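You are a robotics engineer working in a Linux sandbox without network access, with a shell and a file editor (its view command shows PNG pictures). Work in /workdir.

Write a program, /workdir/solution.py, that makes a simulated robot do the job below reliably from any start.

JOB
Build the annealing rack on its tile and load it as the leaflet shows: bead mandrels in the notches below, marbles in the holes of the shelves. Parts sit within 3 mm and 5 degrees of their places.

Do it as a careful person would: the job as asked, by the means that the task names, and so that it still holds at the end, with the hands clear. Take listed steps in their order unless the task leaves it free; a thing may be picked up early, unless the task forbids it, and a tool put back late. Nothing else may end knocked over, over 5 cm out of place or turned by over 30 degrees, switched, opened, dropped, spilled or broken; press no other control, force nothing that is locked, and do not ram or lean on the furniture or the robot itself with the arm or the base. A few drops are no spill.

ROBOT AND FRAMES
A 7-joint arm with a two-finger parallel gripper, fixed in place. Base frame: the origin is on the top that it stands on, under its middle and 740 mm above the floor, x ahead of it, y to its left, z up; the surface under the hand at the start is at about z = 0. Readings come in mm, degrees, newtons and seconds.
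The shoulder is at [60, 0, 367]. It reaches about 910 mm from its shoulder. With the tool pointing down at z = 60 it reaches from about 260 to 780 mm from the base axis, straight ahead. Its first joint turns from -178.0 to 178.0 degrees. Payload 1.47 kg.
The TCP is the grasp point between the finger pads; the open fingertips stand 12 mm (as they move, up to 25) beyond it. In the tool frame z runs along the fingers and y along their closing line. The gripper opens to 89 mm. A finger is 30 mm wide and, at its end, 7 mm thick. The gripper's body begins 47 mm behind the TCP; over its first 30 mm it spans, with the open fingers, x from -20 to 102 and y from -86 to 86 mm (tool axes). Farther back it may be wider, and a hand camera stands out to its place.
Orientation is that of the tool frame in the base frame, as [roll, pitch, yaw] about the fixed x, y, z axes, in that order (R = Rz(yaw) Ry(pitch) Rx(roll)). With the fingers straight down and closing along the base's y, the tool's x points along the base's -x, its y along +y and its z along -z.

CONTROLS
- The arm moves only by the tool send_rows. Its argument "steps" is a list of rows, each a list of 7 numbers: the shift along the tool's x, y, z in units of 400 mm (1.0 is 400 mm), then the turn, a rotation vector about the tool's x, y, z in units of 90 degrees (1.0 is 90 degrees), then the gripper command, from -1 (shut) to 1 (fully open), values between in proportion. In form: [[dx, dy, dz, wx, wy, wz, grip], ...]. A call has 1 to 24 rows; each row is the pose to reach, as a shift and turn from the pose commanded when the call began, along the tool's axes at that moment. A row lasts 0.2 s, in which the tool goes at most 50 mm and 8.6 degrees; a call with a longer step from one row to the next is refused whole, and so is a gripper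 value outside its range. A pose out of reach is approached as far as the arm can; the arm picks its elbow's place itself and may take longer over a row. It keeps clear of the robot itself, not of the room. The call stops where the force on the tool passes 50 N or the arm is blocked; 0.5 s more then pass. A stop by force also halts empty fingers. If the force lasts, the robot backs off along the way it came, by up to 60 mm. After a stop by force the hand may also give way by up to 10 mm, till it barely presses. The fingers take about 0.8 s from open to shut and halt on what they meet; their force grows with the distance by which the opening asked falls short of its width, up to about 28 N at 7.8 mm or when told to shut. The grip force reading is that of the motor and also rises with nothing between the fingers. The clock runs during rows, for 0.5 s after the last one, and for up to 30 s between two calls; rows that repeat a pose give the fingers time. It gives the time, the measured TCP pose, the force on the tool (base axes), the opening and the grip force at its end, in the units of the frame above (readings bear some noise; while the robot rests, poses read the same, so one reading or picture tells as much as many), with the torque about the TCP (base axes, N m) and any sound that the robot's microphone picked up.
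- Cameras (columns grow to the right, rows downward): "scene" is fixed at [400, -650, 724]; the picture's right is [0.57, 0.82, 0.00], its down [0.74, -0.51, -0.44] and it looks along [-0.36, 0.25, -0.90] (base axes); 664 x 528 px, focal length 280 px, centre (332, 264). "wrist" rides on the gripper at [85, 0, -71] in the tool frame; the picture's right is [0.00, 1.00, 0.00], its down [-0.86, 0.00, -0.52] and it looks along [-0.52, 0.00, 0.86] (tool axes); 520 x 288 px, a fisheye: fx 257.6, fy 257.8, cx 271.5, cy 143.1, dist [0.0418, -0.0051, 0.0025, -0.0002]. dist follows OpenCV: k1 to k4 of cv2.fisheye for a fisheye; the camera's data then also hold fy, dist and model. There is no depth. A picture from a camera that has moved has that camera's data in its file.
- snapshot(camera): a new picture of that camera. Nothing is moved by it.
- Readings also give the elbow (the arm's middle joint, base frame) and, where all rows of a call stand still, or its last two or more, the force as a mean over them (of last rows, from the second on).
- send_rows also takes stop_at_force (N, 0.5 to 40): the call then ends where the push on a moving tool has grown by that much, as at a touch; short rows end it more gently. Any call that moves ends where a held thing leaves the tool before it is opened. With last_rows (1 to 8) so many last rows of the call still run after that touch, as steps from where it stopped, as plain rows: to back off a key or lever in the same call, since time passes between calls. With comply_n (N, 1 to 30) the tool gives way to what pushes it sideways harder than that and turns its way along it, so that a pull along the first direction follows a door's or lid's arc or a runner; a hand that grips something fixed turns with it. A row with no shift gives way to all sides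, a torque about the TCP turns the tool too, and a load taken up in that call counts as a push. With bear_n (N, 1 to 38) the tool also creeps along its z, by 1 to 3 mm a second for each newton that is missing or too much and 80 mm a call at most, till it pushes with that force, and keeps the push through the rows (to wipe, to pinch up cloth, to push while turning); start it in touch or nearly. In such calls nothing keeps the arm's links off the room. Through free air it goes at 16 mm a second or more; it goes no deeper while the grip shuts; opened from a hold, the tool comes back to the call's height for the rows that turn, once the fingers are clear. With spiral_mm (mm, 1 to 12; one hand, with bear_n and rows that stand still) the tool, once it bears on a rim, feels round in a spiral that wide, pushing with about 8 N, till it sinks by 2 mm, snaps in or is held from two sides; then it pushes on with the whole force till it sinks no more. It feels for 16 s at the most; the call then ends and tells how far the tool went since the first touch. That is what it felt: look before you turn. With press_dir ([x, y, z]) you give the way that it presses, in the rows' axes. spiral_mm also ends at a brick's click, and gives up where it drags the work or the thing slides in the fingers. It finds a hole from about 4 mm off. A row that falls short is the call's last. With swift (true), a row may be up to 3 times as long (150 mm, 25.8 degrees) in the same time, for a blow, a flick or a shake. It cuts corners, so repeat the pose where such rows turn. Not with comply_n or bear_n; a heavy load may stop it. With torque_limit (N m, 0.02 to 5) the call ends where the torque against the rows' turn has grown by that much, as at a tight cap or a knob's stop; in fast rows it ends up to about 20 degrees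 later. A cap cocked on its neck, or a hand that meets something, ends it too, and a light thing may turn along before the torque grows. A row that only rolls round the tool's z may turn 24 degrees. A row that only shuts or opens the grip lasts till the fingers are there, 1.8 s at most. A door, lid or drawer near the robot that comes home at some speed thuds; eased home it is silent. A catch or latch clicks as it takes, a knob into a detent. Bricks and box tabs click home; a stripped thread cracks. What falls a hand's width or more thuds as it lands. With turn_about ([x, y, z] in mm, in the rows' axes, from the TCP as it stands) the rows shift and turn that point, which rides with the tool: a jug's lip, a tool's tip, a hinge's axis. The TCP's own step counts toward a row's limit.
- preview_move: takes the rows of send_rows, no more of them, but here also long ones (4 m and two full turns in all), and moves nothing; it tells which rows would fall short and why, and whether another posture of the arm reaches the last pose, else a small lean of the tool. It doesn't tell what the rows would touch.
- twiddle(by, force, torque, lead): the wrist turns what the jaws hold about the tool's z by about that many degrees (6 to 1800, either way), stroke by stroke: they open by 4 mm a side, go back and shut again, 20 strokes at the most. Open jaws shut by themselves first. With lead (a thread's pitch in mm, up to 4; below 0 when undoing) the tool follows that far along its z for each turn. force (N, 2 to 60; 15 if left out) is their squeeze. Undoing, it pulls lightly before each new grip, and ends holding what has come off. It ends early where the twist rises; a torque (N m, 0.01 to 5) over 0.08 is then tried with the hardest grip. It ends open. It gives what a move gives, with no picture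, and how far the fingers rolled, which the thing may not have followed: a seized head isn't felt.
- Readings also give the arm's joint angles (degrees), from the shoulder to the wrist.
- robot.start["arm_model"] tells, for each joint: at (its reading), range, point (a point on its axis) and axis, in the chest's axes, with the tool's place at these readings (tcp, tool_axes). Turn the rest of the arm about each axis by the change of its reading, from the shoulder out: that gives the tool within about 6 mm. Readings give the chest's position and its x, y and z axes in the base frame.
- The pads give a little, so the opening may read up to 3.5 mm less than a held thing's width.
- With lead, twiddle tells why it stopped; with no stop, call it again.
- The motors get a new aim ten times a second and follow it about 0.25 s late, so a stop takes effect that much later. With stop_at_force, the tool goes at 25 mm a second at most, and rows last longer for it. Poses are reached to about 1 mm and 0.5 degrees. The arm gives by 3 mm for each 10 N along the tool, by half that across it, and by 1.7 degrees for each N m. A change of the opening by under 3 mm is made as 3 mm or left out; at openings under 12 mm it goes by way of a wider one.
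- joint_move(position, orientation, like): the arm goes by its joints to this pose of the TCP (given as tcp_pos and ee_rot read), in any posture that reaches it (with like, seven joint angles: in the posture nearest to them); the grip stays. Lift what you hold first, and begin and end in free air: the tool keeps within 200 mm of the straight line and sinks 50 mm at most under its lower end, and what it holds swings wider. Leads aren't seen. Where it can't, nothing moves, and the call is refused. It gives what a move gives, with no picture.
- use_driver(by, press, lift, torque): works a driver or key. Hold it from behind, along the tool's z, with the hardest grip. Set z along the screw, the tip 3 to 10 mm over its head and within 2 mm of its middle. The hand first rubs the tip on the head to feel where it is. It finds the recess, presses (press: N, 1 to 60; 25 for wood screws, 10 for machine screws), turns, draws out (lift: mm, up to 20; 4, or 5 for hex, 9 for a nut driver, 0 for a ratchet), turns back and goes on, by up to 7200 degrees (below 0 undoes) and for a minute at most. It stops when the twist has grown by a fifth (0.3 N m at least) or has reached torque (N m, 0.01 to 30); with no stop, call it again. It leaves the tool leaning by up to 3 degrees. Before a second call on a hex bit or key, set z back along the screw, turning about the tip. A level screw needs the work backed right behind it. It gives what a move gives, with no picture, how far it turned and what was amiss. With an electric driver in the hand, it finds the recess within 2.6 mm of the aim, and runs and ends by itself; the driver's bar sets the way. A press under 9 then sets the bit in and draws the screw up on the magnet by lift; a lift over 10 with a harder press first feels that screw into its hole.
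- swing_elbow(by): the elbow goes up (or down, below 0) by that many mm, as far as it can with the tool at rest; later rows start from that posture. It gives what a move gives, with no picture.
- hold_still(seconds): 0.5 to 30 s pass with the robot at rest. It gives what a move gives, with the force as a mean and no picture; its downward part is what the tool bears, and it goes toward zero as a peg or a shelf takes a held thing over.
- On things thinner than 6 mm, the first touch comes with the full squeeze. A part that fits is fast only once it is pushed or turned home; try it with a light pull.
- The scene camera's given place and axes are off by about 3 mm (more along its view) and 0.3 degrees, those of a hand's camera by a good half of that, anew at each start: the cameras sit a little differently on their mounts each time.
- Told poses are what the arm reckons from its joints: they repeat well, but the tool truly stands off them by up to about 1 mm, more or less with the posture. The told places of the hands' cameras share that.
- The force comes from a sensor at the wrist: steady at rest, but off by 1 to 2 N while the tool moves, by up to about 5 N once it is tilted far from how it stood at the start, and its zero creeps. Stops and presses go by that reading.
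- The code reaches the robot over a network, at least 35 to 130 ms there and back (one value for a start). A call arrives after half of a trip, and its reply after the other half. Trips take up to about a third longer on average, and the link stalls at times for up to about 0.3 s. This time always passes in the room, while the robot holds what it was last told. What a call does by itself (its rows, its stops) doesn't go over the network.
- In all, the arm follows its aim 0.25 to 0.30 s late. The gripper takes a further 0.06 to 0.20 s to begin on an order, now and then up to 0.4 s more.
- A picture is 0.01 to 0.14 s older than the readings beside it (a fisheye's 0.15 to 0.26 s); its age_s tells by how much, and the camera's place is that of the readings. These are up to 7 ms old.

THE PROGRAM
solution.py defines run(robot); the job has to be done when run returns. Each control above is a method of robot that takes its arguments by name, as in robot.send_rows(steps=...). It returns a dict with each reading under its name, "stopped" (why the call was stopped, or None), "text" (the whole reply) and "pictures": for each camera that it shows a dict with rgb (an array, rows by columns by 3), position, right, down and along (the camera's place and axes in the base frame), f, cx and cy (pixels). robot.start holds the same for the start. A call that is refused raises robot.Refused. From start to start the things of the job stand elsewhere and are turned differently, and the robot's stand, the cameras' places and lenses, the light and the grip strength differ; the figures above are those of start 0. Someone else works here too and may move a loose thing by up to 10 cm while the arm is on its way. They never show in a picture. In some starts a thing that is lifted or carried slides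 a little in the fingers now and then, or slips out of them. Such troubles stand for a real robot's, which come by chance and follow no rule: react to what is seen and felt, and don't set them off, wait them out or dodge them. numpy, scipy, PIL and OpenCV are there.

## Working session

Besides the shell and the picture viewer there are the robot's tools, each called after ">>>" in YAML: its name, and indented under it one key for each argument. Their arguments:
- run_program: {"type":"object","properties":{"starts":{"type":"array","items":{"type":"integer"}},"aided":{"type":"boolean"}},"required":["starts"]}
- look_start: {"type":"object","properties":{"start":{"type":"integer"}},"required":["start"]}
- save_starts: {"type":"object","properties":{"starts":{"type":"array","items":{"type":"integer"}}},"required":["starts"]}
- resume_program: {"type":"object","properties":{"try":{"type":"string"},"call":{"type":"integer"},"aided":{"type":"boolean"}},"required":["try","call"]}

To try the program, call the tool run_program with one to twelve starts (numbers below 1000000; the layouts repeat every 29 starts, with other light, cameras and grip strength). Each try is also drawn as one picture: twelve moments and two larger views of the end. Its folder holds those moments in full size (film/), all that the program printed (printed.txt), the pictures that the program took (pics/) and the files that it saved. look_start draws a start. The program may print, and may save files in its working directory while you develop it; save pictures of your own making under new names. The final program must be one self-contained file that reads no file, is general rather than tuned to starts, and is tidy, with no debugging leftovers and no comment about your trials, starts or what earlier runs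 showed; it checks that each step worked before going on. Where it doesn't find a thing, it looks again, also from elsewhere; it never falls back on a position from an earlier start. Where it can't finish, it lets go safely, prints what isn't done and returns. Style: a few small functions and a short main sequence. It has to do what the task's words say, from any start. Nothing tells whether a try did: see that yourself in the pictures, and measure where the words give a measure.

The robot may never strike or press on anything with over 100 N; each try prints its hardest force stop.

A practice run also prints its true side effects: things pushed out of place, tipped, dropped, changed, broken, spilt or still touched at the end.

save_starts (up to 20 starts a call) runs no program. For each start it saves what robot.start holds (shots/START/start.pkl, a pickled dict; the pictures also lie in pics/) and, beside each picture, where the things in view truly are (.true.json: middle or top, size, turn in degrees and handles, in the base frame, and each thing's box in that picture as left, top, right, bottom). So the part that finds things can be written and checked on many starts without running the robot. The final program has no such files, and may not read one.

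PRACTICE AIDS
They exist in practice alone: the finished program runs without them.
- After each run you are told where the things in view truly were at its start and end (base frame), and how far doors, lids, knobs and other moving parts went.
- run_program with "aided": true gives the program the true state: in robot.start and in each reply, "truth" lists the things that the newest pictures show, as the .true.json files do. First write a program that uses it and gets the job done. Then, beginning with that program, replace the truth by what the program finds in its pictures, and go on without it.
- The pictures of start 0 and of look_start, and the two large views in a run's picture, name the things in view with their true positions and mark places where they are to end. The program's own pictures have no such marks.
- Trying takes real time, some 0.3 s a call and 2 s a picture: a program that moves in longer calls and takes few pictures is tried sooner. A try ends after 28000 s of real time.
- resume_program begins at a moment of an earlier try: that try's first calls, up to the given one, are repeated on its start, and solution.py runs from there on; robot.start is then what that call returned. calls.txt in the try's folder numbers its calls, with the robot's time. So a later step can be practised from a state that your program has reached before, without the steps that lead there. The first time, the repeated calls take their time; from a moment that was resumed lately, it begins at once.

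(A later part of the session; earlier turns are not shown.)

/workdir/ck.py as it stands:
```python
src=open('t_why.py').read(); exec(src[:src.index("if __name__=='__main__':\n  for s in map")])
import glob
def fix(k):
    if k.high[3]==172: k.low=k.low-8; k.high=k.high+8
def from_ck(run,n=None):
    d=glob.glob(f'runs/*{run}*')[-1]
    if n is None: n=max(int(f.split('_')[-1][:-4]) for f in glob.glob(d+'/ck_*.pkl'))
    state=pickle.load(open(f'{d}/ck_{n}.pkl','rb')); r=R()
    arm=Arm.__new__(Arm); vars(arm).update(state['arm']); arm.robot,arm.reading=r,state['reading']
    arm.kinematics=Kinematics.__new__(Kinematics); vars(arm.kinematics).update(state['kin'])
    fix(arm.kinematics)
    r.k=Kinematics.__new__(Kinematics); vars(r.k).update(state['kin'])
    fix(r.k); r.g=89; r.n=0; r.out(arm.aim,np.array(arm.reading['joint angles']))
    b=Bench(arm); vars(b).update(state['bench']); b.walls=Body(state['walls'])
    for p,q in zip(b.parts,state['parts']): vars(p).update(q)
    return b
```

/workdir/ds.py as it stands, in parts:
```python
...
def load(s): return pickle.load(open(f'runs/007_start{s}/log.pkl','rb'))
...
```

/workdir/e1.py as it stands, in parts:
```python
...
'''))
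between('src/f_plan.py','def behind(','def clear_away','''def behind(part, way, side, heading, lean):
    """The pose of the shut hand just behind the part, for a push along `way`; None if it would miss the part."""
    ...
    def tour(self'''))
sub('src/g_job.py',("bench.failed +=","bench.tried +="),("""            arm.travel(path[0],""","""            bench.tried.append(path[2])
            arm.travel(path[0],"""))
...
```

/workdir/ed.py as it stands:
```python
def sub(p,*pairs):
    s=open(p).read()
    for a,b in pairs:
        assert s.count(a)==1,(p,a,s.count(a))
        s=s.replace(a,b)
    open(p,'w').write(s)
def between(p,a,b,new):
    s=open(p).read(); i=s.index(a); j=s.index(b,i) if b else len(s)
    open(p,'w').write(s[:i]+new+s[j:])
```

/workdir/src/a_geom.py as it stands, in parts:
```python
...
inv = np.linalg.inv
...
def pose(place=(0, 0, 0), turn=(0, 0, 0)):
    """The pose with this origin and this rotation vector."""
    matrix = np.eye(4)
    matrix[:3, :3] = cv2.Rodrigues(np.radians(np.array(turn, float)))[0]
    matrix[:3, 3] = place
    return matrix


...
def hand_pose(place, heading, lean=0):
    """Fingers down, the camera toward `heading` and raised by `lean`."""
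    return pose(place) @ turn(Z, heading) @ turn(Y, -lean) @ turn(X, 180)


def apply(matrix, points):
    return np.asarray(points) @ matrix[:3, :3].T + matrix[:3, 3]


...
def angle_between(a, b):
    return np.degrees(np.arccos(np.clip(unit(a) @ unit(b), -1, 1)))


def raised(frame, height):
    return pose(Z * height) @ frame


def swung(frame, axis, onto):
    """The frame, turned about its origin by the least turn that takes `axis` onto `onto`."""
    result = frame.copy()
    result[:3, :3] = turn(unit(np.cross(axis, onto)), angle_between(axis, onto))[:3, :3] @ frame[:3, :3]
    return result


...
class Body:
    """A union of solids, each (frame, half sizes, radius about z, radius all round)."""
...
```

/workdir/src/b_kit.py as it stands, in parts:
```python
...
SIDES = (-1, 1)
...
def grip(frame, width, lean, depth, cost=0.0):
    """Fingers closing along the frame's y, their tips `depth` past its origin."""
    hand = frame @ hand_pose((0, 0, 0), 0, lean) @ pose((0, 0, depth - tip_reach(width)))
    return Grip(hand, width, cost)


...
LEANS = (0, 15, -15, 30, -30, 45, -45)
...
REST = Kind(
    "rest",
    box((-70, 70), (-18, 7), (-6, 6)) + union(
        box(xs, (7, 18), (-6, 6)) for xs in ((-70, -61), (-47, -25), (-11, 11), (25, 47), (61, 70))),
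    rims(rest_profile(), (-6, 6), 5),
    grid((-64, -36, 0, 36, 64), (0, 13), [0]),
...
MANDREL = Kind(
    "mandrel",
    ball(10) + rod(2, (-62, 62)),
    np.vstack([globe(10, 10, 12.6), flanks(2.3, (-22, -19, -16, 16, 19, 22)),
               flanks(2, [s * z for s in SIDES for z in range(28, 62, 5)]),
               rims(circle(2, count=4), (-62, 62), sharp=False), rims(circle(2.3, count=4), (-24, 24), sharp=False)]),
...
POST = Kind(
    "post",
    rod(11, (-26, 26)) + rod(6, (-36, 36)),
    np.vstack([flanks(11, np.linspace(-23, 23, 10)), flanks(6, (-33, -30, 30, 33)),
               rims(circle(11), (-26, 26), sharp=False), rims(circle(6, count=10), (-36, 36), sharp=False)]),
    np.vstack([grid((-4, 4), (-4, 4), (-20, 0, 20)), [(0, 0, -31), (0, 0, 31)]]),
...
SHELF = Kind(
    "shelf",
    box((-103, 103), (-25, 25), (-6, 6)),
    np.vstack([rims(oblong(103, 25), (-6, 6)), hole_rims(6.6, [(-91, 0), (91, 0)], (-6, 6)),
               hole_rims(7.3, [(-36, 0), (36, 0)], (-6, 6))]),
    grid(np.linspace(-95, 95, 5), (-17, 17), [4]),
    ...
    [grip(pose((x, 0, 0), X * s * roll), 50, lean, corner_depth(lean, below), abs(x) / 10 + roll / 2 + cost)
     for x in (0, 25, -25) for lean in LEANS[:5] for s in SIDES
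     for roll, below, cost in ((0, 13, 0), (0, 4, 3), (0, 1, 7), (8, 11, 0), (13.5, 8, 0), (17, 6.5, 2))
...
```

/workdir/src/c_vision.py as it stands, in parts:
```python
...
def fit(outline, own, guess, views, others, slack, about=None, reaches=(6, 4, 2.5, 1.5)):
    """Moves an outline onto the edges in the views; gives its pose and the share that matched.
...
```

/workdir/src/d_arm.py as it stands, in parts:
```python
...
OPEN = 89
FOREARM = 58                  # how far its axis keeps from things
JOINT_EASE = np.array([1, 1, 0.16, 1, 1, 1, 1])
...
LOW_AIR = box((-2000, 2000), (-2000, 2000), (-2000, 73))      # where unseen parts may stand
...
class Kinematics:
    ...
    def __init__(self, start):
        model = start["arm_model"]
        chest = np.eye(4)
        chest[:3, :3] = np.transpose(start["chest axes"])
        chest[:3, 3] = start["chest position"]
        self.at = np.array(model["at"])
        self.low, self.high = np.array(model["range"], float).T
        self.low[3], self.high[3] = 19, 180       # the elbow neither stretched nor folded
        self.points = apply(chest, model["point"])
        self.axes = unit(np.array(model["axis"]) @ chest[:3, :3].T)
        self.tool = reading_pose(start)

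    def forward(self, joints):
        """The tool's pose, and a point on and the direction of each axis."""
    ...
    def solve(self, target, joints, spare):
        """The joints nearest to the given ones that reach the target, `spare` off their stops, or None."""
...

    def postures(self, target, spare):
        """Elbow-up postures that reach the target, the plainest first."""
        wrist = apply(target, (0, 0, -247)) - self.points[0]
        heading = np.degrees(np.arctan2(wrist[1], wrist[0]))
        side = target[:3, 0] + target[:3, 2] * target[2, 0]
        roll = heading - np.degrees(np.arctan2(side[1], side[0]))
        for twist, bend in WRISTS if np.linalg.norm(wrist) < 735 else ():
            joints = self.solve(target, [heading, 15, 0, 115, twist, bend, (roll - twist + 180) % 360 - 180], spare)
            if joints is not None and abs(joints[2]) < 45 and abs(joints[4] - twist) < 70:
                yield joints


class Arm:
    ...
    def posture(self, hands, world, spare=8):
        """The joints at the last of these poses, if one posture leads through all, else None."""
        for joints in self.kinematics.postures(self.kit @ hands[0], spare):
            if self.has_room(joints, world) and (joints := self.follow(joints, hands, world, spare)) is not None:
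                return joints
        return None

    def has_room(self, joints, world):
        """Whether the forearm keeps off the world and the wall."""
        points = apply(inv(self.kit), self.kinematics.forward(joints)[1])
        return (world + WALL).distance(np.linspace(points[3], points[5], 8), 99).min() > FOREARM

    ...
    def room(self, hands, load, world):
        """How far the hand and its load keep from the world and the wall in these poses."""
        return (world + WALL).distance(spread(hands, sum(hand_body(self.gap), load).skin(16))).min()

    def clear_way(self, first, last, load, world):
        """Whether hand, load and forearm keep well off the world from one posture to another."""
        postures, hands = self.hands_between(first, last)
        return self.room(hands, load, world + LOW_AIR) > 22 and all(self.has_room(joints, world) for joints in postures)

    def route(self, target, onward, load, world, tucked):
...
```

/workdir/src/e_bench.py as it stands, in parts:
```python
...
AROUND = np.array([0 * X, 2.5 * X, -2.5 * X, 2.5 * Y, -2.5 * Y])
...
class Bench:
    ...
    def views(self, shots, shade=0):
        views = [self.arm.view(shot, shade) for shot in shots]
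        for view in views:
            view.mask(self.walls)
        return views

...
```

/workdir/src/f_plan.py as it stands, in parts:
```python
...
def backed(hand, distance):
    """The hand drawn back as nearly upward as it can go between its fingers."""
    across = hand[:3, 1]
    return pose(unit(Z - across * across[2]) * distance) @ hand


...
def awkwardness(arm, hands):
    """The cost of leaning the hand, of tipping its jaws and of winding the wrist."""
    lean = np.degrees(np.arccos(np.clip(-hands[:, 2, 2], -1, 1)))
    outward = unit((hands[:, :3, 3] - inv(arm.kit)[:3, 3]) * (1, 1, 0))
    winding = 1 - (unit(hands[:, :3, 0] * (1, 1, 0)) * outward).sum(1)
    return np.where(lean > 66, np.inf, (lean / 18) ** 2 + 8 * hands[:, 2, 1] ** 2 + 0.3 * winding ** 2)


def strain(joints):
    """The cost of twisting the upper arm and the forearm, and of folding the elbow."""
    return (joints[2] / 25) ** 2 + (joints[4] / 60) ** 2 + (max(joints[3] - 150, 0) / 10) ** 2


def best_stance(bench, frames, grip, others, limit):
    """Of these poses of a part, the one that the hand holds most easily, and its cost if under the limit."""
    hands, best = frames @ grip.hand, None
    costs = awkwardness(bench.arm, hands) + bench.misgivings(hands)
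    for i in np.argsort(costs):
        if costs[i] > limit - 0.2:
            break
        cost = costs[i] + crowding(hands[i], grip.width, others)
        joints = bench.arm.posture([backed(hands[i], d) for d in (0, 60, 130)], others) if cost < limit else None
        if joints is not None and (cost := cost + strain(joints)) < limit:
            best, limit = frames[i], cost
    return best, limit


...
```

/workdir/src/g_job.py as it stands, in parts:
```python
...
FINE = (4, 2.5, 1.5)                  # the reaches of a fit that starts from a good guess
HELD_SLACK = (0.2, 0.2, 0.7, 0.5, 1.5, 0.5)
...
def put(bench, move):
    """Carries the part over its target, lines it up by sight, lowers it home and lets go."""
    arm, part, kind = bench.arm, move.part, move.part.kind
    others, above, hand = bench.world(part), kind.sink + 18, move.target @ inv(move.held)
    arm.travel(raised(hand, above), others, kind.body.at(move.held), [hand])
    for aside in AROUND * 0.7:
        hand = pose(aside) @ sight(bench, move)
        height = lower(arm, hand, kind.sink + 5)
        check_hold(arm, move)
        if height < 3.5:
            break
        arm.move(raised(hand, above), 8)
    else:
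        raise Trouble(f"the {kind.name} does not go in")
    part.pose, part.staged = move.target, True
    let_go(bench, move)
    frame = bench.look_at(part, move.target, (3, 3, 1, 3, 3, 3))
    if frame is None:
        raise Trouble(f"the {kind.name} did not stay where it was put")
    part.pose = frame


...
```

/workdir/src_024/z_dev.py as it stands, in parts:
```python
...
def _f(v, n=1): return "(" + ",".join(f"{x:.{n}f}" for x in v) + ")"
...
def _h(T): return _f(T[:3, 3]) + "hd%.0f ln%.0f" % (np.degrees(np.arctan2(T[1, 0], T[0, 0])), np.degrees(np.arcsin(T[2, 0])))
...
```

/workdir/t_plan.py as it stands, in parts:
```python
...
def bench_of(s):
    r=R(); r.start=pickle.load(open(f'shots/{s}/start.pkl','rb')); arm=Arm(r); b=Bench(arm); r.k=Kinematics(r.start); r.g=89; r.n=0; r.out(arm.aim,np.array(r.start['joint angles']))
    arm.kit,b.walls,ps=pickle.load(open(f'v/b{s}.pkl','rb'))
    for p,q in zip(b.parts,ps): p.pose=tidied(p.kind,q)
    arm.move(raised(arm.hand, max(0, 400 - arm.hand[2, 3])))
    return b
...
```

```bash
cd /workdir && export OMP_NUM_THREADS=1 OPENBLAS_NUM_THREADS=1 && sed -n '/^S 8/,/^S 10/p' p0.txt | cut -c1-170; grep -h -A3 "^MOVE shelf (-278" runs/019_start37/log.txt | cut -c1-170; (for s in 1 2; do SEED=$s python t_plan.py 8 11 14 6 20 | grep -E "^S|shelf|!!|JUMP|TIGHT|reach" | uniq | cut -c1-150 > q$((s-1)).txt & done; wait); cat q0.txt q1.txt
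```

```text
S 8
   post (201,-219,25) (160,-50,50) 22 c14.5 hd-90 ln-45 ro0 | hd-25 ln45 ro0 2s  
   shelf (-278,-40,32) (0,-40,88) 50 c8.1 hd-88 ln15 ro8 | hd-178 ln15 ro8 0s  
      row out of reach (-57,83,0,23,0,74,4)
      row out of reach (-57,83,0,23,0,74,4)
      row out of reach (-57,83,0,23,0,74,4)
      row out of reach (-57,83,0,23,0,74,4)
      row out of reach (-57,83,0,23,0,74,4)
      row out of reach (-57,83,0,23,0,74,4)
S 10
MOVE shelf (-278,-40,32) -> (0,-40,88) w 50 cost 8.1 (-276.2,-36.2,46.9)hd-88 ln15 (4.0,-42.1,102.9)hd-178 ln15 cpu 45
    t550 move (-268.5,-36.2,101.3)hd-88 ln15 err (0.6,-0.0,-0.6) (0.1,-0.1,0.1) F (-0.3,0.1,-0.8) gap 88.4  
    t550 travel (-268.5,-36.2,101.3)hd-88 ln15 via z101 [-74, 69, 3, 50, 12, 50, -81]
    shot 50
S 8
   shelf (-278,-40,32) (0,-40,88) 50 c8.1 hd-88 ln15 ro8 | hd-178 ln15 ro8 0s  
S 11
   shelf (-278,-40,32) (0,-40,88) 50 c12.2 hd-86 ln15 ro13 | hd-176 ln15 ro14 1s  
      row out of reach (-6,83,-2,28,-14,66,74)
S 14
   shelf (-278,-40,32) (0,-40,88) 50 c12.1 hd-86 ln15 ro13 | hd-176 ln15 ro14 0s  
S 6
   shelf (-278,-40,32) (0,-40,88) 50 c17.7 hd-86 ln14 ro17 | hd-176 ln14 ro17 1s  
S 20
   shelf (-278,-40,32) (0,-40,88) 50 c17.7 hd-86 ln14 ro17 | hd-176 ln14 ro17 1s  
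S 8
   shelf (-278,-40,32) (0,-40,88) 50 c8.1 hd-88 ln15 ro8 | hd-178 ln15 ro8 0s  
S 11
   shelf (-278,-40,32) (0,-40,88) 50 c12.2 hd-86 ln15 ro13 | hd-176 ln15 ro14 1s  
S 14
   shelf (-278,-40,32) (0,-40,88) 50 c12.1 hd-86 ln15 ro13 | hd-176 ln15 ro14 0s  
S 6
   shelf (-278,-40,32) (0,-40,88) 50 c17.7 hd-86 ln14 ro17 | hd-176 ln14 ro17 1s  
S 20
   shelf (-278,-40,32) (0,-40,88) 50 c17.7 hd-86 ln14 ro17 | hd-176 ln14 ro17 1s  
      row out of reach (-67,81,0,31,1,70,-9)
```

```bash
cd /workdir && d=runs/025_start101; n=$(grep -n "put the shelf does not go in" $d/log.txt | head -1 | cut -d: -f1); m=$(grep -n "^MOVE shelf" $d/log.txt | cut -d: -f1 | awk -v n=$n '$1<n' | tail -1); sed -n "$m,$((n+1))p" $d/log.txt | cut -c1-170 | awk 'NR<=24 || /locate-held|lowered|tile/' ; grep -A3 "advance the shelf does not" $d/log.txt | cut -c1-170;  d=runs/025_start98; grep -B8 -m1 "take the fingers met something at the post" $d/log.txt | cut -c1-170
```

```text
MOVE shelf (-278,-40,32) -> (0,-40,88) w 50 cost 12.3 (-273.8,-35.1,49.5)hd-86 ln15 (4.8,-44.2,105.5)hd-176 ln15 cpu 65
    t650 move (-261.0,-35.1,103.0)hd-86 ln15 err (0.2,0.0,0.2) (0.3,0.1,-0.3) F (-0.5,0.1,-0.1) gap 88.4  
    t650 travel (-261.0,-35.1,103.0)hd-86 ln15 via z103 [-27, 65, 3, 59, 10, 39, -80]
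    shot 55
    locate shelf (-278.1,-39.8,32.6) d (-0.1,0.1,0.6) (-0.1,1.4,-0.1) score 0.85 shot 55
    jaws 68 67.5 0.1 F (-0.6,0.1,-0.1)
    t653 move (-264.6,-35.0,88.4)hd-87 ln15 err (0.0,-0.5,0.2) (0.3,0.1,-0.1) F (-0.7,0.0,-0.1) gap 67.5  
    t657 move (-273.9,-35.0,49.5)hd-87 ln15 err (-0.1,0.4,-0.2) (0.3,0.1,-0.1) F (-0.6,0.1,-0.2) gap 67.5  
    jaws 0 51.3 27.2 F (0.1,0.5,-0.2)
    t660 move (-273.9,-35.0,74.5)hd-87 ln15 err (0.5,-0.5,0.2) (0.3,-0.0,-0.1) F (-0.7,0.4,-2.3) gap 51.3  
    t662 move (-273.4,-35.5,164.7)hd-87 ln14 err (-0.0,-0.1,0.1) (-0.0,0.1,-0.0) F (-0.8,0.1,-2.2) gap 51.3  
    t667 move (5.3,-44.1,133.3)hd-176 ln15 err (0.2,0.1,0.1) (-0.1,0.1,-0.0) F (-0.6,-0.2,-3.1) gap 50.4  
    t667 travel (5.3,-44.1,133.3)hd-176 ln15 via z133 [-2, 27, -4, 118, -31, 36, 63]
    shot 56
    locate-held shelf (-0.0,-39.9,115.9) d (-0.2,-0.0,-0.5) (0.1,0.6,0.7) score 0.00 shot 56
    tile (0.1,-1.7,-0.5)(0.0,-0.0,0.2) 0.44
    t670 move (5.3,-44.1,120.8)hd-177 ln14 err (0.3,-0.2,-0.5) (-0.2,0.2,0.1) F (-0.8,-0.1,-2.9) gap 50.4  
    t673 move (5.3,-44.1,86.8)hd-177 ln14 err (-0.0,-0.5,23.7) (0.2,0.0,0.1) F (-0.6,0.1,-2.6) gap 50.4 STOP10 
    t674 move (5.3,-44.1,109.3)hd-177 ln14 err (-0.2,-0.6,1.0) (0.1,0.0,0.2) F (-0.7,-0.3,-1.7) gap 50.4  
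    t674 move (5.3,-44.2,108.1)hd-177 ln14 err (-0.4,-0.8,2.2) (-0.0,0.0,0.2) F (0.1,-0.1,2.6) gap 50.4  
    t675 move (5.7,-44.2,106.9)hd-177 ln14 err (-0.7,-1.0,3.2) (-0.1,0.0,0.2) F (0.1,0.1,4.2) gap 50.4  
    t676 move (6.0,-44.1,105.7)hd-177 ln14 err (-1.4,-1.6,4.4) (-0.1,0.0,0.2) F (0.5,-0.1,6.1) gap 50.4  
    lowered 4.3 F (0.5,-0.1,6.1)
    t677 move (5.3,-44.1,133.8)hd-177 ln14 err (0.4,-0.3,-0.7) (0.1,-0.1,0.2) F (-0.7,-0.1,-3.2) gap 50.4  
    locate-held shelf (0.1,-40.1,115.7) d (-0.1,-0.0,0.1) (0.1,1.1,0.3) score 0.00 shot 57
    tile (0.1,-1.4,-0.5)(-0.0,-0.0,0.3) 0.58
    lowered 4.1 F (0.2,-0.4,7.9)
    locate-held shelf (1.9,-39.8,115.3) d (-0.0,-0.1,0.2) (0.2,0.8,0.3) score 0.00 shot 58
    tile (-0.2,-1.5,-0.8)(-0.0,-0.0,0.1) 0.53
    lowered 4.5 F (0.4,0.0,6.1)
    locate-held shelf (-1.3,-40.0,115.8) d (-0.1,0.1,-0.1) (0.2,0.5,0.1) score 0.00 shot 59
    tile (0.1,-1.4,-0.1)(0.0,-0.0,0.1) 0.56
    lowered 4.4 F (0.5,0.2,6.7)
    locate-held shelf (0.4,-38.3,116.2) d (-0.0,0.0,0.3) (0.2,0.7,0.2) score 0.00 shot 60
    tile (-0.1,-0.3,0.1)(0.0,-0.0,0.0) 0.59
    lowered 4.3 F (0.4,0.1,6.4)
  !! advance the shelf does not go in
    t750 move (-260.2,-34.2,123.7)hd-88 ln11 err (0.2,0.1,0.0) (0.0,0.0,0.0) F (-0.8,0.2,0.1) gap 88.9  
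    t752 travel (-237.4,-16.3,149.7)hd-150 ln25 via z150 [-26, 49, 2, 83, 8, 23, -16]
    shot 61
CK 213
MOVE post (-216,-47,53) -> (-91,-40,56) w 22 cost 0.3 (-215.2,-46.8,79.0)hd-120 ln0 (-91.0,-40.0,82.3)hd180 ln0 cpu 48
    t345 travel (-214.5,-47.2,134.0)hd-120 ln0 via z134 [-22, 72, 2, 36, -2, 72, -36]
    shot 31
    locate post (-215.3,-46.7,52.7) d (0.4,0.0,0.1) (0.8,-1.5,-0.3) score 0.74 shot 31
    jaws 40 40.0 0.1 F (-0.6,0.2,0.3)
    t348 move (-215.5,-47.1,119.0)hd-120 ln-1 err (1.1,0.4,2.6) (-0.4,0.5,-0.1) F (-0.4,0.3,0.1) gap 40.0  
    t352 move (-215.5,-47.1,79.0)hd-120 ln-1 err (2.2,0.6,2.8) (-0.4,0.5,-0.1) F (-0.3,0.3,-0.1) gap 40.0  
  !! take the fingers met something at the post
```

```bash
cd /workdir && export OMP_NUM_THREADS=1 OPENBLAS_NUM_THREADS=1 && cat > /tmp/q.py <<'E'
exec(open('ck.py').read())
def j(b,p,hd,ln,err=(0,0,0),rot=(0,0,0),q0=None):
    k=b.arm.kinematics; k.low[3]=0
    T=pose(np.add(p,err))@pose(turn=rot)@hand_pose((0,0,0),hd,ln); q=k.solve(b.arm.kit@T,np.array(q0,float),1); print(p,err,None if q is None else _f(q,1), 'wrist %.1f'%np.linalg.norm(apply(b.arm.kit@T,(0,0,-247))-k.forward(np.array(q0,float))[1][1]))
b=from_ck('025_start98',213); q0=[-22, 72, 2, 36, -2, 72, -36]
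j(b,(-214.5,-47.2,134),-120,0,q0=q0)
j(b,(-215.5,-47.1,119),-120,-1,q0=q0); j(b,(-215.5,-47.1,119),-120,-1,(1.1,.4,2.6),(-.4,.5,-.1),q0)
j(b,(-215.5,-47.1,79),-120,-1,q0=q0); j(b,(-215.5,-47.1,79),-120,-1,(2.2,.6,2.8),(-.4,.5,-.1),q0)
q0=[-6, 70, -4, 46, -12, 59, 74]
j(b,(-165.3,-165,94),150,0,(2.5,.3,6),(2.8,5.1,.2),q0); j(b,(-165.3,-165,54),150,0,(2.4,2.7,20.5),(2.8,5.1,.2),q0); j(b,(-165.3,-165,109),150,0,(7.5,-.2,19.8),(2.8,5.1,.2),q0)
E
python /tmp/q.py; cat runs/0{19,20,23,25}_*/log.txt | grep -oE "travel .*\[.*\]" | grep -oE "\[.*\]" | tr -d '[],' | awk '{print int($4/3)*3}' | sort -n | uniq -c | head -8 | tr '\n' ';'; echo; for f in runs/0{19,20,23,25}_*/log.txt; do awk -v f=$f '/^MOVE/{s=($2=="shelf"); g=""} s&&/jaws 0/&&g==""{g=$3} s&&/ move /{for(i=1;i<=NF;i++) if($i=="gap") l=$(i+1)} s&&/locate-held/{if(g>50.6) printf "%s %s->%s; ", substr(f,6,12), g, l; s=0}' $f; done
```

```text
(-214.5, -47.2, 134) (0, 0, 0) (-21.8,74.5,2.0,30.5,-2.0,75.0,-35.8) wrist 723.8
(-215.5, -47.1, 119) (0, 0, 0) None wrist 728.0
(-215.5, -47.1, 119) (1.1, 0.4, 2.6) (-21.6,76.1,1.9,29.6,-2.4,74.5,-35.5) wrist 724.2
(-215.5, -47.1, 79) (0, 0, 0) None wrist 729.2
(-215.5, -47.1, 79) (2.2, 0.6, 2.8) (-21.6,79.2,1.9,30.4,-2.4,70.6,-35.4) wrist 724.1
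(-165.3, -165, 94) (2.5, 0.3, 6) (-9.0,78.7,-2.4,29.1,-3.1,69.6,66.4) wrist 724.1
(-165.3, -165, 54) (2.4, 2.7, 20.5) (-9.2,81.2,-2.4,28.7,-3.1,67.6,66.4) wrist 724.0
(-165.3, -165, 109) (7.5, -0.2, 19.8) (-8.5,71.5,-2.4,37.6,-3.2,68.3,66.7) wrist 720.1
      1 33;      3 36;     33 39;     31 42;     35 45;     80 48;     14 51;     18 54;
019_start33/ 51.1->51.1; 019_start37/ 51.2->51.2; 019_start46/ 50.7->50.7; 020_start38/ 51.3->51.3; 020_start40/ 51.1->51.1; 020_start54/ 51.1->51.1; 023_start75/ 50.8->50.8; 025_start101 51.3->50.4; 025_start101 51.3->51.3; 025_start107 51.2->51.2; 025_start93/ 51.1->51.1; 025_start98/ 51.1->51.1; 
```

```bash
cd /workdir && export OMP_NUM_THREADS=1 OPENBLAS_NUM_THREADS=1 && cat > /tmp/q.py <<'E'
exec(open('ck.py').read())
def test(run):
    d=glob.glob(f'runs/{run}')[0]; S=pickle.load(open(d+'/shots.pkl','rb')); b=from_ck(run); arm=b.arm
    for n,e in enumerate(S):
        if 'held' not in e or e['held'][0]!='shelf': continue
        _,hand,held,sol=e['held']; arm.kit,arm.mount,arm.white=e['kit'],e['mount'],e['white']; V=b.views([e['shot']]); o=Body(sol)
        ax=max([*held[:3,:3].T,*-held[:3,:3].T],key=lambda a:a[1]); ang=angle_between(ax,Y)
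        if ang<3: continue
        out=[]
        for sh in (0,.25,.5,.75,1):
            h=swung(held,ax,ax*(1-sh)+Y*sh)
            fs=[fit(SHELF.outline,SHELF.body,hand@pose(Z*s)@h,V,o,HELD_SLACK,hand@pose(Z*15),FINE) for s in (0,1.5,3)]
            f,sc=max(fs,key=lambda x:x[1]); r=inv(hand)@f; out.append('%.2f r%.1f'%(sc,angle_between(max([*r[:3,:3].T,*-r[:3,:3].T],key=lambda a:a[1]),Y)))
        print(run,n,'gap',e['shot'][2],'roll %.0f'%ang,out)
for r in ('025_start101','025_start107','025_start93','025_start98','020_start38','020_start40','020_start54','023_start75'): test(r)
E
python /tmp/q.py
```

```text
025_start101 56 gap 50.4 roll 14 ['0.60 r13.3', '0.68 r10.2', '0.66 r6.9', '0.64 r3.5', '0.62 r0.1']
025_start101 57 gap 50.4 roll 13 ['0.56 r13.3', '0.62 r10.0', '0.63 r6.8', '0.60 r3.4', '0.58 r0.5']
025_start101 58 gap 50.4 roll 13 ['0.61 r13.2', '0.65 r10.0', '0.63 r6.7', '0.60 r3.4', '0.56 r0.6']
025_start101 59 gap 50.4 roll 13 ['0.56 r13.0', '0.67 r9.7', '0.72 r6.5', '0.67 r3.3', '0.59 r0.6']
025_start101 60 gap 50.4 roll 13 ['0.61 r12.8', '0.69 r9.7', '0.71 r6.6', '0.67 r3.3', '0.61 r0.7']
025_start101 69 gap 51.3 roll 8 ['0.74 r7.9', '0.77 r6.1', '0.73 r4.2', '0.62 r2.1', '0.55 r0.3']
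025_start107 55 gap 51.2 roll 17 ['0.61 r16.8', '0.68 r12.7', '0.56 r8.5', '0.50 r4.1', '0.47 r0.3']
025_start93 56 gap 51.1 roll 17 ['0.75 r16.7', '0.73 r12.8', '0.53 r8.6', '0.50 r4.1', '0.48 r0.3']
025_start98 61 gap 51.1 roll 14 ['0.81 r13.3', '0.80 r10.3', '0.64 r7.0', '0.55 r3.3', '0.52 r0.1']
020_start38 51 gap 51.3 roll 8 ['0.76 r7.8', '0.78 r6.0', '0.76 r4.1', '0.70 r2.1', '0.61 r0.1']
020_start40 63 gap 51.1 roll 8 ['0.76 r7.9', '0.75 r6.0', '0.72 r4.1', '0.65 r2.1', '0.58 r0.1']
020_start54 60 gap 51.1 roll 8 ['0.76 r7.8', '0.78 r6.0', '0.76 r4.1', '0.71 r2.1', '0.63 r0.3']
023_start75 69 gap 50.8 roll 8 ['0.79 r8.1', '0.84 r6.2', '0.75 r4.2', '0.64 r2.1', '0.59 r0.1']
023_start75 70 gap 50.8 roll 8 ['0.84 r7.9', '0.83 r6.2', '0.75 r4.3', '0.66 r2.2', '0.59 r0.3']
023_start75 71 gap 50.8 roll 8 ['0.82 r7.9', '0.86 r6.1', '0.77 r4.3', '0.69 r2.3', '0.55 r0.4']
```

```bash
cd /workdir && export OMP_NUM_THREADS=1 OPENBLAS_NUM_THREADS=1 && python - <<'E'
from ed import *
sub('src/d_arm.py',("self.low[3], self.high[3] = 19, 180 ","self.low[3], self.high[3] = 27, 180 "),
("""        return self.room(hands, load, world + LOW_AIR) > 22 and all(self.has_room(joints, world) for joints in postures)
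""","""        return (self.room(hands, load, world + LOW_AIR) > 22
                and all(self.has_room(joints, world) for joints in postures))
"""))
sub('src/g_job.py',
("""    for aside in AROUND * 0.7:
""","""    for attempt, aside in enumerate(AROUND * 0.7):
"""),
("""        if height < 3.5:
""","""        if height < 3.5 or (attempt and height < kind.sink / 2):      # from half way in, it drops home
"""))
E
./mk.sh; (SEED=3 python t_plan.py 6 8 14 1 9 4 17 0 > p0.txt 2>&1 & SEED=3 python t_plan.py 20 11 13 25 26 22 5 > p1.txt 2>&1; wait); grep -hE "^S|JUMP|TIGHT|!!|out of reach|Error|shelf|marble|\(-2[0-9][0-9],.*\) \(" p0.txt p1.txt | uniq | cut -c1-150
```

```text
1735 solution.py
S 6
   shelf (-278,-40,32) (0,-40,88) 50 c20.3 hd-86 ln14 ro17 | hd-176 ln14 ro17 1s  
      row out of reach (-67,80,-0,31,0,70,-5)
S 8
   shelf (-278,-40,32) (0,-40,88) 50 c8.1 hd-88 ln15 ro8 | hd-178 ln15 ro8 0s  
S 14
   shelf (-278,-40,32) (0,-40,88) 50 c12.1 hd-86 ln15 ro13 | hd-176 ln15 ro14 1s  
S 1
S 9
   shelf (-278,-40,32) (0,-40,88) 50 c8.1 hd-88 ln15 ro8 | hd-178 ln15 ro8 0s  
S 4
   shelf (-278,-40,32) (0,-40,88) 50 c8.1 hd-88 ln15 ro8 | hd-178 ln15 ro8 0s  
S 17
S 0
S 20
   rest (-216,-20,35) (0,40,37) 12 c2.2 hd-90 ln15 ro-0 | hd180 ln15 ro-0 0s   legs3
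   shelf (-278,-40,32) (0,-40,88) 50 c20.3 hd-86 ln14 ro17 | hd-176 ln14 ro17 1s  
      row out of reach (-67,80,-0,32,0,70,-5)
S 11
   shelf (-278,-40,32) (0,-40,88) 50 c12.2 hd-86 ln15 ro13 | hd-176 ln15 ro14 1s  
S 13
S 25
   post (-225,143,11) (440,-170,10) 22 c7.1 hd-138 ln-0 ro0 | hd-90 ln0 ro0 5s   legs3
   shelf (-278,-40,32) (0,-40,88) 50 c8.1 hd-88 ln15 ro8 | hd-178 ln15 ro8 0s  
S 26
   rest (-216,-19,35) (0,40,37) 12 c0.7 hd-90 ln-0 ro0 | hd180 ln-0 ro0 0s   legs3
S 22
S 5
   rest (-217,-20,35) (0,40,37) 12 c0.7 hd-90 ln0 ro-0 | hd180 ln-0 ro0 0s   legs4
      TIGHT rest -1.4
```

```bash
cd /workdir && export OMP_NUM_THREADS=1 OPENBLAS_NUM_THREADS=1 && python - <<'E'
from ed import *
sub('src/d_arm.py',("self.low[3], self.high[3] = 27, 180 ","self.low[3], self.high[3] = 19, 180 "))
sub('src/f_plan.py',
('''and of folding the elbow."""
    return (joints[2] / 25) ** 2 + (joints[4] / 60) ** 2 + (max(joints[3] - 150, 0) / 10) ** 2
''','''and of folding or stretching the elbow."""
    elbow = max((joints[3] - 150) / 10, (44 - joints[3]) / 6, 0)
    return (joints[2] / 25) ** 2 + (joints[4] / 60) ** 2 + elbow ** 2
'''),
("""        joints = bench.arm.posture([backed(hands[i], d) for d in (0, 60, 130)], others) if cost < limit else None
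        if joints is not None and (cost := cost + strain(joints)) < limit:
            best, limit = frames[i], cost
""","""        way = [backed(hands[i], distance) for distance in (0, 60, 130)]
        if cost < limit and (cost := cost + effort(bench.arm, way, others)) < limit:
            best, limit = frames[i], cost
"""),
("""def best_stance(""","""def effort(arm, hands, others):
    \"\"\"The strain of going through these poses; endless if the arm cannot.\"\"\"
    postures = arm.postures(hands, others)
    return np.inf if postures is None else strain(postures)


def best_stance("""))
E
grep -n "posture(\|follow(" src/*.py t_*.py | cut -c1-170
```

```text
src/d_arm.py:130:    def follow(self, joints, hands, world, spare):
src/d_arm.py:141:    def posture(self, hands, world, spare=8):
src/d_arm.py:144:            if self.has_room(joints, world) and (joints := self.follow(joints, hands, world, spare)) is not None:
src/d_arm.py:176:            way = [self.follow(np.array(self.reading["joint angles"]), [self.hand, start], world, spare=4),
src/d_arm.py:177:                   self.posture([*onward, target, end], world, spare=5)]
src/e_bench.py:133:            if self.arm.posture([hand, raised(hand, max(0, 250 - hand[2, 3]))], self.world()) is not None:
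src/f_plan.py:165:    joints = bench.arm.posture(path, others) if fingers > 2 and rest > 5 else None
t_dbg.py:15:        q=b.arm.kinematics.posture(b.arm.kit@h)
t_dbg.py:16:        print('   c%.1f w%d'%(c,g.width),_f(h[:3,3]),_h(h),_f(clearances(h,g.width+6,o),1),None if q is None else _f(q),b.arm.posture(h,o) is not None,b.arm.p
t_why.py:17:        print('   c%.1f w%d'%(c,g.width),_f(h[:3,3]),_h(h),_f(cl,1),None if q is None else _f(q),b.arm.posture([h],o) is not None,b.arm.posture([backed(h,d) f
```

```bash
cd /workdir && export OMP_NUM_THREADS=1 OPENBLAS_NUM_THREADS=1 && python - <<'E'
from ed import *
between('src/f_plan.py','def strain(','def best_stance(','''def strain(joints):
    """The cost of twisting the upper arm and the forearm, and of folding the elbow."""
    return (joints[2] / 25) ** 2 + (joints[4] / 60) ** 2 + (max(joints[3] - 150, 0) / 10) ** 2


''')
sub('src/f_plan.py',
("""        way = [backed(hands[i], distance) for distance in (0, 60, 130)]
        if cost < limit and (cost := cost + effort(bench.arm, way, others)) < limit:
            best, limit = frames[i], cost
""","""        joints = bench.arm.posture([backed(hands[i], d) for d in (0, 60, 130)], others) if cost < limit else None
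        if joints is not None and (cost := cost + strain(joints)) < limit:
            best, limit = frames[i], cost
"""),
('''"""The cost of leaning the hand, of tipping its jaws and of winding the wrist."""''',
 '''"""The cost of leaning the hand, of tipping its jaws, of winding the wrist and of stretching the arm."""'''),
("""    return np.where(lean > 66, np.inf, (lean / 18) ** 2 + 8 * hands[:, 2, 1] ** 2 + 0.3 * winding ** 2)
""","""    stretch = np.maximum(np.linalg.norm(arm.kinematics.wrist(arm.kit @ hands), axis=1) - (REACH - 10), 0) / 5
    return np.where(lean > 66, np.inf, (lean / 18) ** 2 + 8 * hands[:, 2, 1] ** 2 + 0.3 * winding ** 2 + stretch ** 2)
"""))
sub('src/d_arm.py',
("""    def postures(self, target, spare):
        \"\"\"Elbow-up postures that reach the target, the plainest first.\"\"\"
        wrist = apply(target, (0, 0, -247)) - self.points[0]
""","""    def wrist(self, tools):
        \"\"\"Where the wrist is from the shoulder, for these poses of the tool.\"\"\"
        return tools[..., :3, 3] - 247 * tools[..., :3, 2] - self.points[0]

    def postures(self, target, spare):
        \"\"\"Elbow-up postures that reach the target, the plainest first.\"\"\"
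        wrist = self.wrist(target)
"""),
("if np.linalg.norm(wrist) < 735 else","if np.linalg.norm(wrist) < REACH + 10 else"),
("FOREARM = 58 ","REACH = 725                   # from the shoulder to the wrist, at the most\nFOREARM = 58 "))
sub('src/b_kit.py',("     for x in (0, 25, -25) for lean in LEANS[:5] for s in SIDES","     for x in (0, 25, -25, 45, -45) for lean in LEANS[:5] for s in SIDES"))
E
./mk.sh; python - <<'E'
exec(open('ck.py').read())
b=from_ck('025_start98',213); print(np.round(b.arm.kinematics.points[:3]))
E
(SEED=3 python t_plan.py 6 8 14 1 9 4 17 0 > p0.txt 2>&1 & SEED=3 python t_plan.py 20 11 13 25 26 22 > p1.txt 2>&1; wait); grep -hE "^S|JUMP|TIGHT|!!|out of reach|Error|shelf|marble|\(-2[0-9][0-9],.*\) \(" p0.txt p1.txt | uniq | cut -c1-150
```

```text
1741 solution.py
[[  60.   -0.  367.]
 [  60.   -0.  367.]
 [  55. -154.  616.]]
S 6
   shelf (-278,-40,32) (0,-40,88) 50 c17.7 hd-86 ln14 ro17 | hd-176 ln14 ro17 0s  
S 8
   shelf (-278,-40,32) (0,-40,88) 50 c8.1 hd-88 ln15 ro8 | hd-178 ln15 ro8 0s  
S 14
   shelf (-278,-40,32) (0,-40,88) 50 c12.1 hd-86 ln15 ro13 | hd-176 ln15 ro14 0s  
S 1
S 9
   shelf (-278,-40,32) (0,-40,88) 50 c8.1 hd-88 ln15 ro8 | hd-178 ln15 ro8 0s  
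S 4
   shelf (-278,-40,32) (0,-40,88) 50 c8.1 hd-88 ln15 ro8 | hd-178 ln15 ro8 0s  
S 17
S 0
S 20
   shelf (-278,-40,32) (0,-40,88) 50 c17.7 hd-86 ln14 ro17 | hd-176 ln14 ro17 0s  
S 11
   shelf (-278,-40,32) (0,-40,88) 50 c12.2 hd-86 ln15 ro13 | hd-176 ln15 ro14 0s  
S 13
S 25
   post (-225,143,11) (440,-170,10) 22 c7.1 hd-138 ln-0 ro0 | hd-90 ln0 ro0 3s   legs3
   shelf (-278,-40,32) (0,-40,88) 50 c8.2 hd-88 ln15 ro8 | hd-178 ln15 ro8 0s  
S 26
   rest (-216,-19,35) (0,40,37) 12 c0.7 hd-90 ln-0 ro0 | hd180 ln-0 ro0 0s   legs3
S 22
```

```bash
cd /workdir && export OMP_NUM_THREADS=1 OPENBLAS_NUM_THREADS=1 && grep -A12 "^MOVE shelf (-278" runs/025_start107/log.txt | cut -c1-150; cat > /tmp/q.py <<'E'
exec(open('ck.py').read())
b=bench_of(20); arm=b.arm
for k in (REST,MANDREL,POST):
    for p,g in zip([p for p in b.parts if p.kind is k],k.goals): p.pose=g
sh=[p for p in b.parts if p.kind is SHELF]; sh[1].pose=SHELF.goals[0]
m=nm(b); h=m.source@m.grip.hand; print(m.cost,m.grip.cost,_f(h[:3,3]),_h(h))
for name,H in (('grip',h),('b60',backed(h,60)),('b130',backed(h,130)),('up25',raised(h,25)),('up70',raised(h,70)),('up120',raised(h,120))):
    q=arm.posture([H],Body(),1); print(name,None if q is None else _f(q),'%.1f'%np.linalg.norm(arm.kinematics.wrist(arm.kit@H)))
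E
python /tmp/q.py
```

```text
MOVE shelf (-278,-40,32) -> (0,-40,88) w 50 cost 17.6 (-272.2,-34.7,50.6)hd-85 ln14 (5.2,-45.7,106.6)hd-176 ln14 cpu 59
    t625 move (-256.1,-34.7,103.2)hd-85 ln14 err (0.2,0.0,0.0) (0.0,-0.1,-0.1) F (0.7,-0.4,-0.3) gap 88.4  
    t625 travel (-256.1,-34.7,103.2)hd-85 ln14 via z103 [-78, 68, 4, 55, 12, 38, -88]
    shot 54
    locate shelf (-278.4,-39.6,32.1) d (-0.5,0.3,0.1) (0.1,1.0,-0.1) score 0.75 shot 54
    jaws 68 67.7 0.0 F (0.7,-0.6,-0.3)
    t629 move (-261.0,-34.4,88.9)hd-86 ln14 err (0.1,0.3,0.3) (0.0,-0.1,0.1) F (0.5,-0.3,0.0) gap 67.7  
    t632 move (-272.7,-34.4,50.6)hd-86 ln14 err (-0.3,-0.0,0.8) (0.0,-0.1,0.1) F (0.4,-0.4,0.1) gap 67.7  
    jaws 0 51.2 27.4 F (0.9,-0.5,-0.1)
    t637 move (-272.7,-34.4,75.6)hd-86 ln14 err (0.3,0.1,0.1) (0.0,-0.3,0.0) F (0.7,-0.1,-2.1) gap 51.2  
    t638 move (-272.3,-34.3,165.8)hd-86 ln14 err (-0.1,0.1,0.3) (-0.0,0.1,-0.0) F (0.8,-0.4,-2.2) gap 51.2  
    t644 move (5.2,-45.9,135.3)hd-176 ln14 err (-0.1,-0.1,0.7) (-0.1,0.2,-0.0) F (0.8,-0.4,-2.3) gap 51.2  
    t644 travel (5.2,-45.9,135.3)hd-176 ln14 via z135 [-52, 27, -8, 117, -33, 36, 56]
17.718710283455117 10.5 (-272,-35,51) hd-86 ln14 ro17
grip (-78,84,3,33,12,44,-87) 713.6
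b60 (-78,67,3,56,14,38,-89) 691.7
b130 (-77,54,2,68,14,39,-88) 672.0
up25 (-78,79,3,39,12,43,-88) 711.0
up70 (-78,72,2,44,13,45,-87) 708.4
up120 (-78,67,2,45,12,49,-86) 708.9
```

```bash
cd /workdir && export OMP_NUM_THREADS=1 OPENBLAS_NUM_THREADS=1 && python - <<'E'
from ed import *
sub('src/f_plan.py',
("""        joints = bench.arm.posture([backed(hands[i], d) for d in (0, 60, 130)], others) if cost < limit else None
        if joints is not None and (cost := cost + strain(joints)) < limit:
""","""        if cost < limit and (cost := cost + effort(bench.arm, hands[i], others)) < limit:
"""),
('''"""The cost of leaning the hand, of tipping its jaws, of winding the wrist and of stretching the arm."""''',
'''"""The cost of leaning the hand, of tipping its jaws and of winding the wrist."""'''),
("""    stretch = np.maximum(np.linalg.norm(arm.kinematics.wrist(arm.kit @ hands), axis=1) - (REACH - 10), 0) / 5
    return np.where(lean > 66, np.inf, (lean / 18) ** 2 + 8 * hands[:, 2, 1] ** 2 + 0.3 * winding ** 2 + stretch ** 2)
""","""    return np.where(lean > 66, np.inf, (lean / 18) ** 2 + 8 * hands[:, 2, 1] ** 2 + 0.3 * winding ** 2)
"""),
("def best_stance(",'''def effort(arm, hand, others):
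    """The cost of stretching to this pose and of drawing back from it; endless if the arm cannot."""
    drawn = arm.posture([backed(hand, distance) for distance in (0, 60, 130)], others)
    return np.inf if drawn is None else strain(drawn) + (max(42 - arm.posture([hand], others)[3], 0) / 6) ** 2


def best_stance('''))
sub('src/d_arm.py',
("""    def wrist(self, tools):
        \"\"\"Where the wrist is from the shoulder, for these poses of the tool.\"\"\"
        return tools[..., :3, 3] - 247 * tools[..., :3, 2] - self.points[0]

""",""),
("wrist = self.wrist(target)","wrist = apply(target, (0, 0, -247)) - self.points[0]"),
("< REACH + 10 else","< 735 else"),
("REACH = 725                   # from the shoulder to the wrist, at the most\n",""))
E
./mk.sh; python /tmp/q.py;  (SEED=4 python t_plan.py $(seq 0 2 28) > p0.txt 2>&1 & SEED=4 python t_plan.py $(seq 1 2 27) > p1.txt 2>&1; wait); grep -hE "^S|JUMP|TIGHT|!!|out of reach|Error" p0.txt p1.txt | uniq | cut -c1-170 | tr '\n' ';'; grep -h "shelf" p0.txt p1.txt | cut -c1-100
```

```text
1740 solution.py
19.76922739726648 10.5 (-272,-35,51) hd-86 ln14 ro17
S 0;S 2;S 4;S 6;S 8;S 10;S 12;S 14;S 16;  !! none;S 18;S 20;S 22;S 24;S 26;S 28;S 1;S 3;S 5;S 7;S 9;S 11;S 13;S 15;S 17;S 19;S 21;S 23;S 25;S 27;   shelf (-278,-40,32) (0,-40,88) 50 c8.1 hd-88 ln15 ro8 | hd-178 ln15 ro8 1s  
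   shelf (-278,-40,32) (0,-40,88) 50 c20.0 hd-86 ln14 ro17 | hd-176 ln14 ro17 1s  
   shelf (-278,-40,32) (0,-40,88) 50 c8.8 hd-88 ln15 ro8 | hd-178 ln15 ro8 0s  
   shelf (-278,-40,32) (0,-40,88) 50 c12.1 hd-86 ln15 ro13 | hd-176 ln15 ro14 1s  
   shelf (-278,-40,32) (0,-40,88) 50 c19.8 hd-86 ln14 ro17 | hd-176 ln14 ro17 1s  
   shelf (-278,-40,32) (0,-40,88) 50 c8.6 hd-88 ln15 ro8 | hd-178 ln15 ro8 0s  
   shelf (-278,-40,32) (0,-40,88) 50 c12.2 hd-86 ln15 ro13 | hd-176 ln15 ro14 1s  
   shelf (-278,-40,32) (0,-40,88) 50 c9.2 hd-88 ln15 ro8 | hd-178 ln15 ro8 0s  Traceback (most recent call last):
  File "/tmp/q.py", line 8, in <module>
    q=arm.posture([H],Body(),1); print(name,None if q is None else _f(q),'%.1f'%np.linalg.norm(arm.kinematics.wrist(arm.kit@H)))
                                                                                               ^^^^^^^^^^^^^^^^^^^^
AttributeError: 'Kinematics' object has no attribute 'wrist'
```

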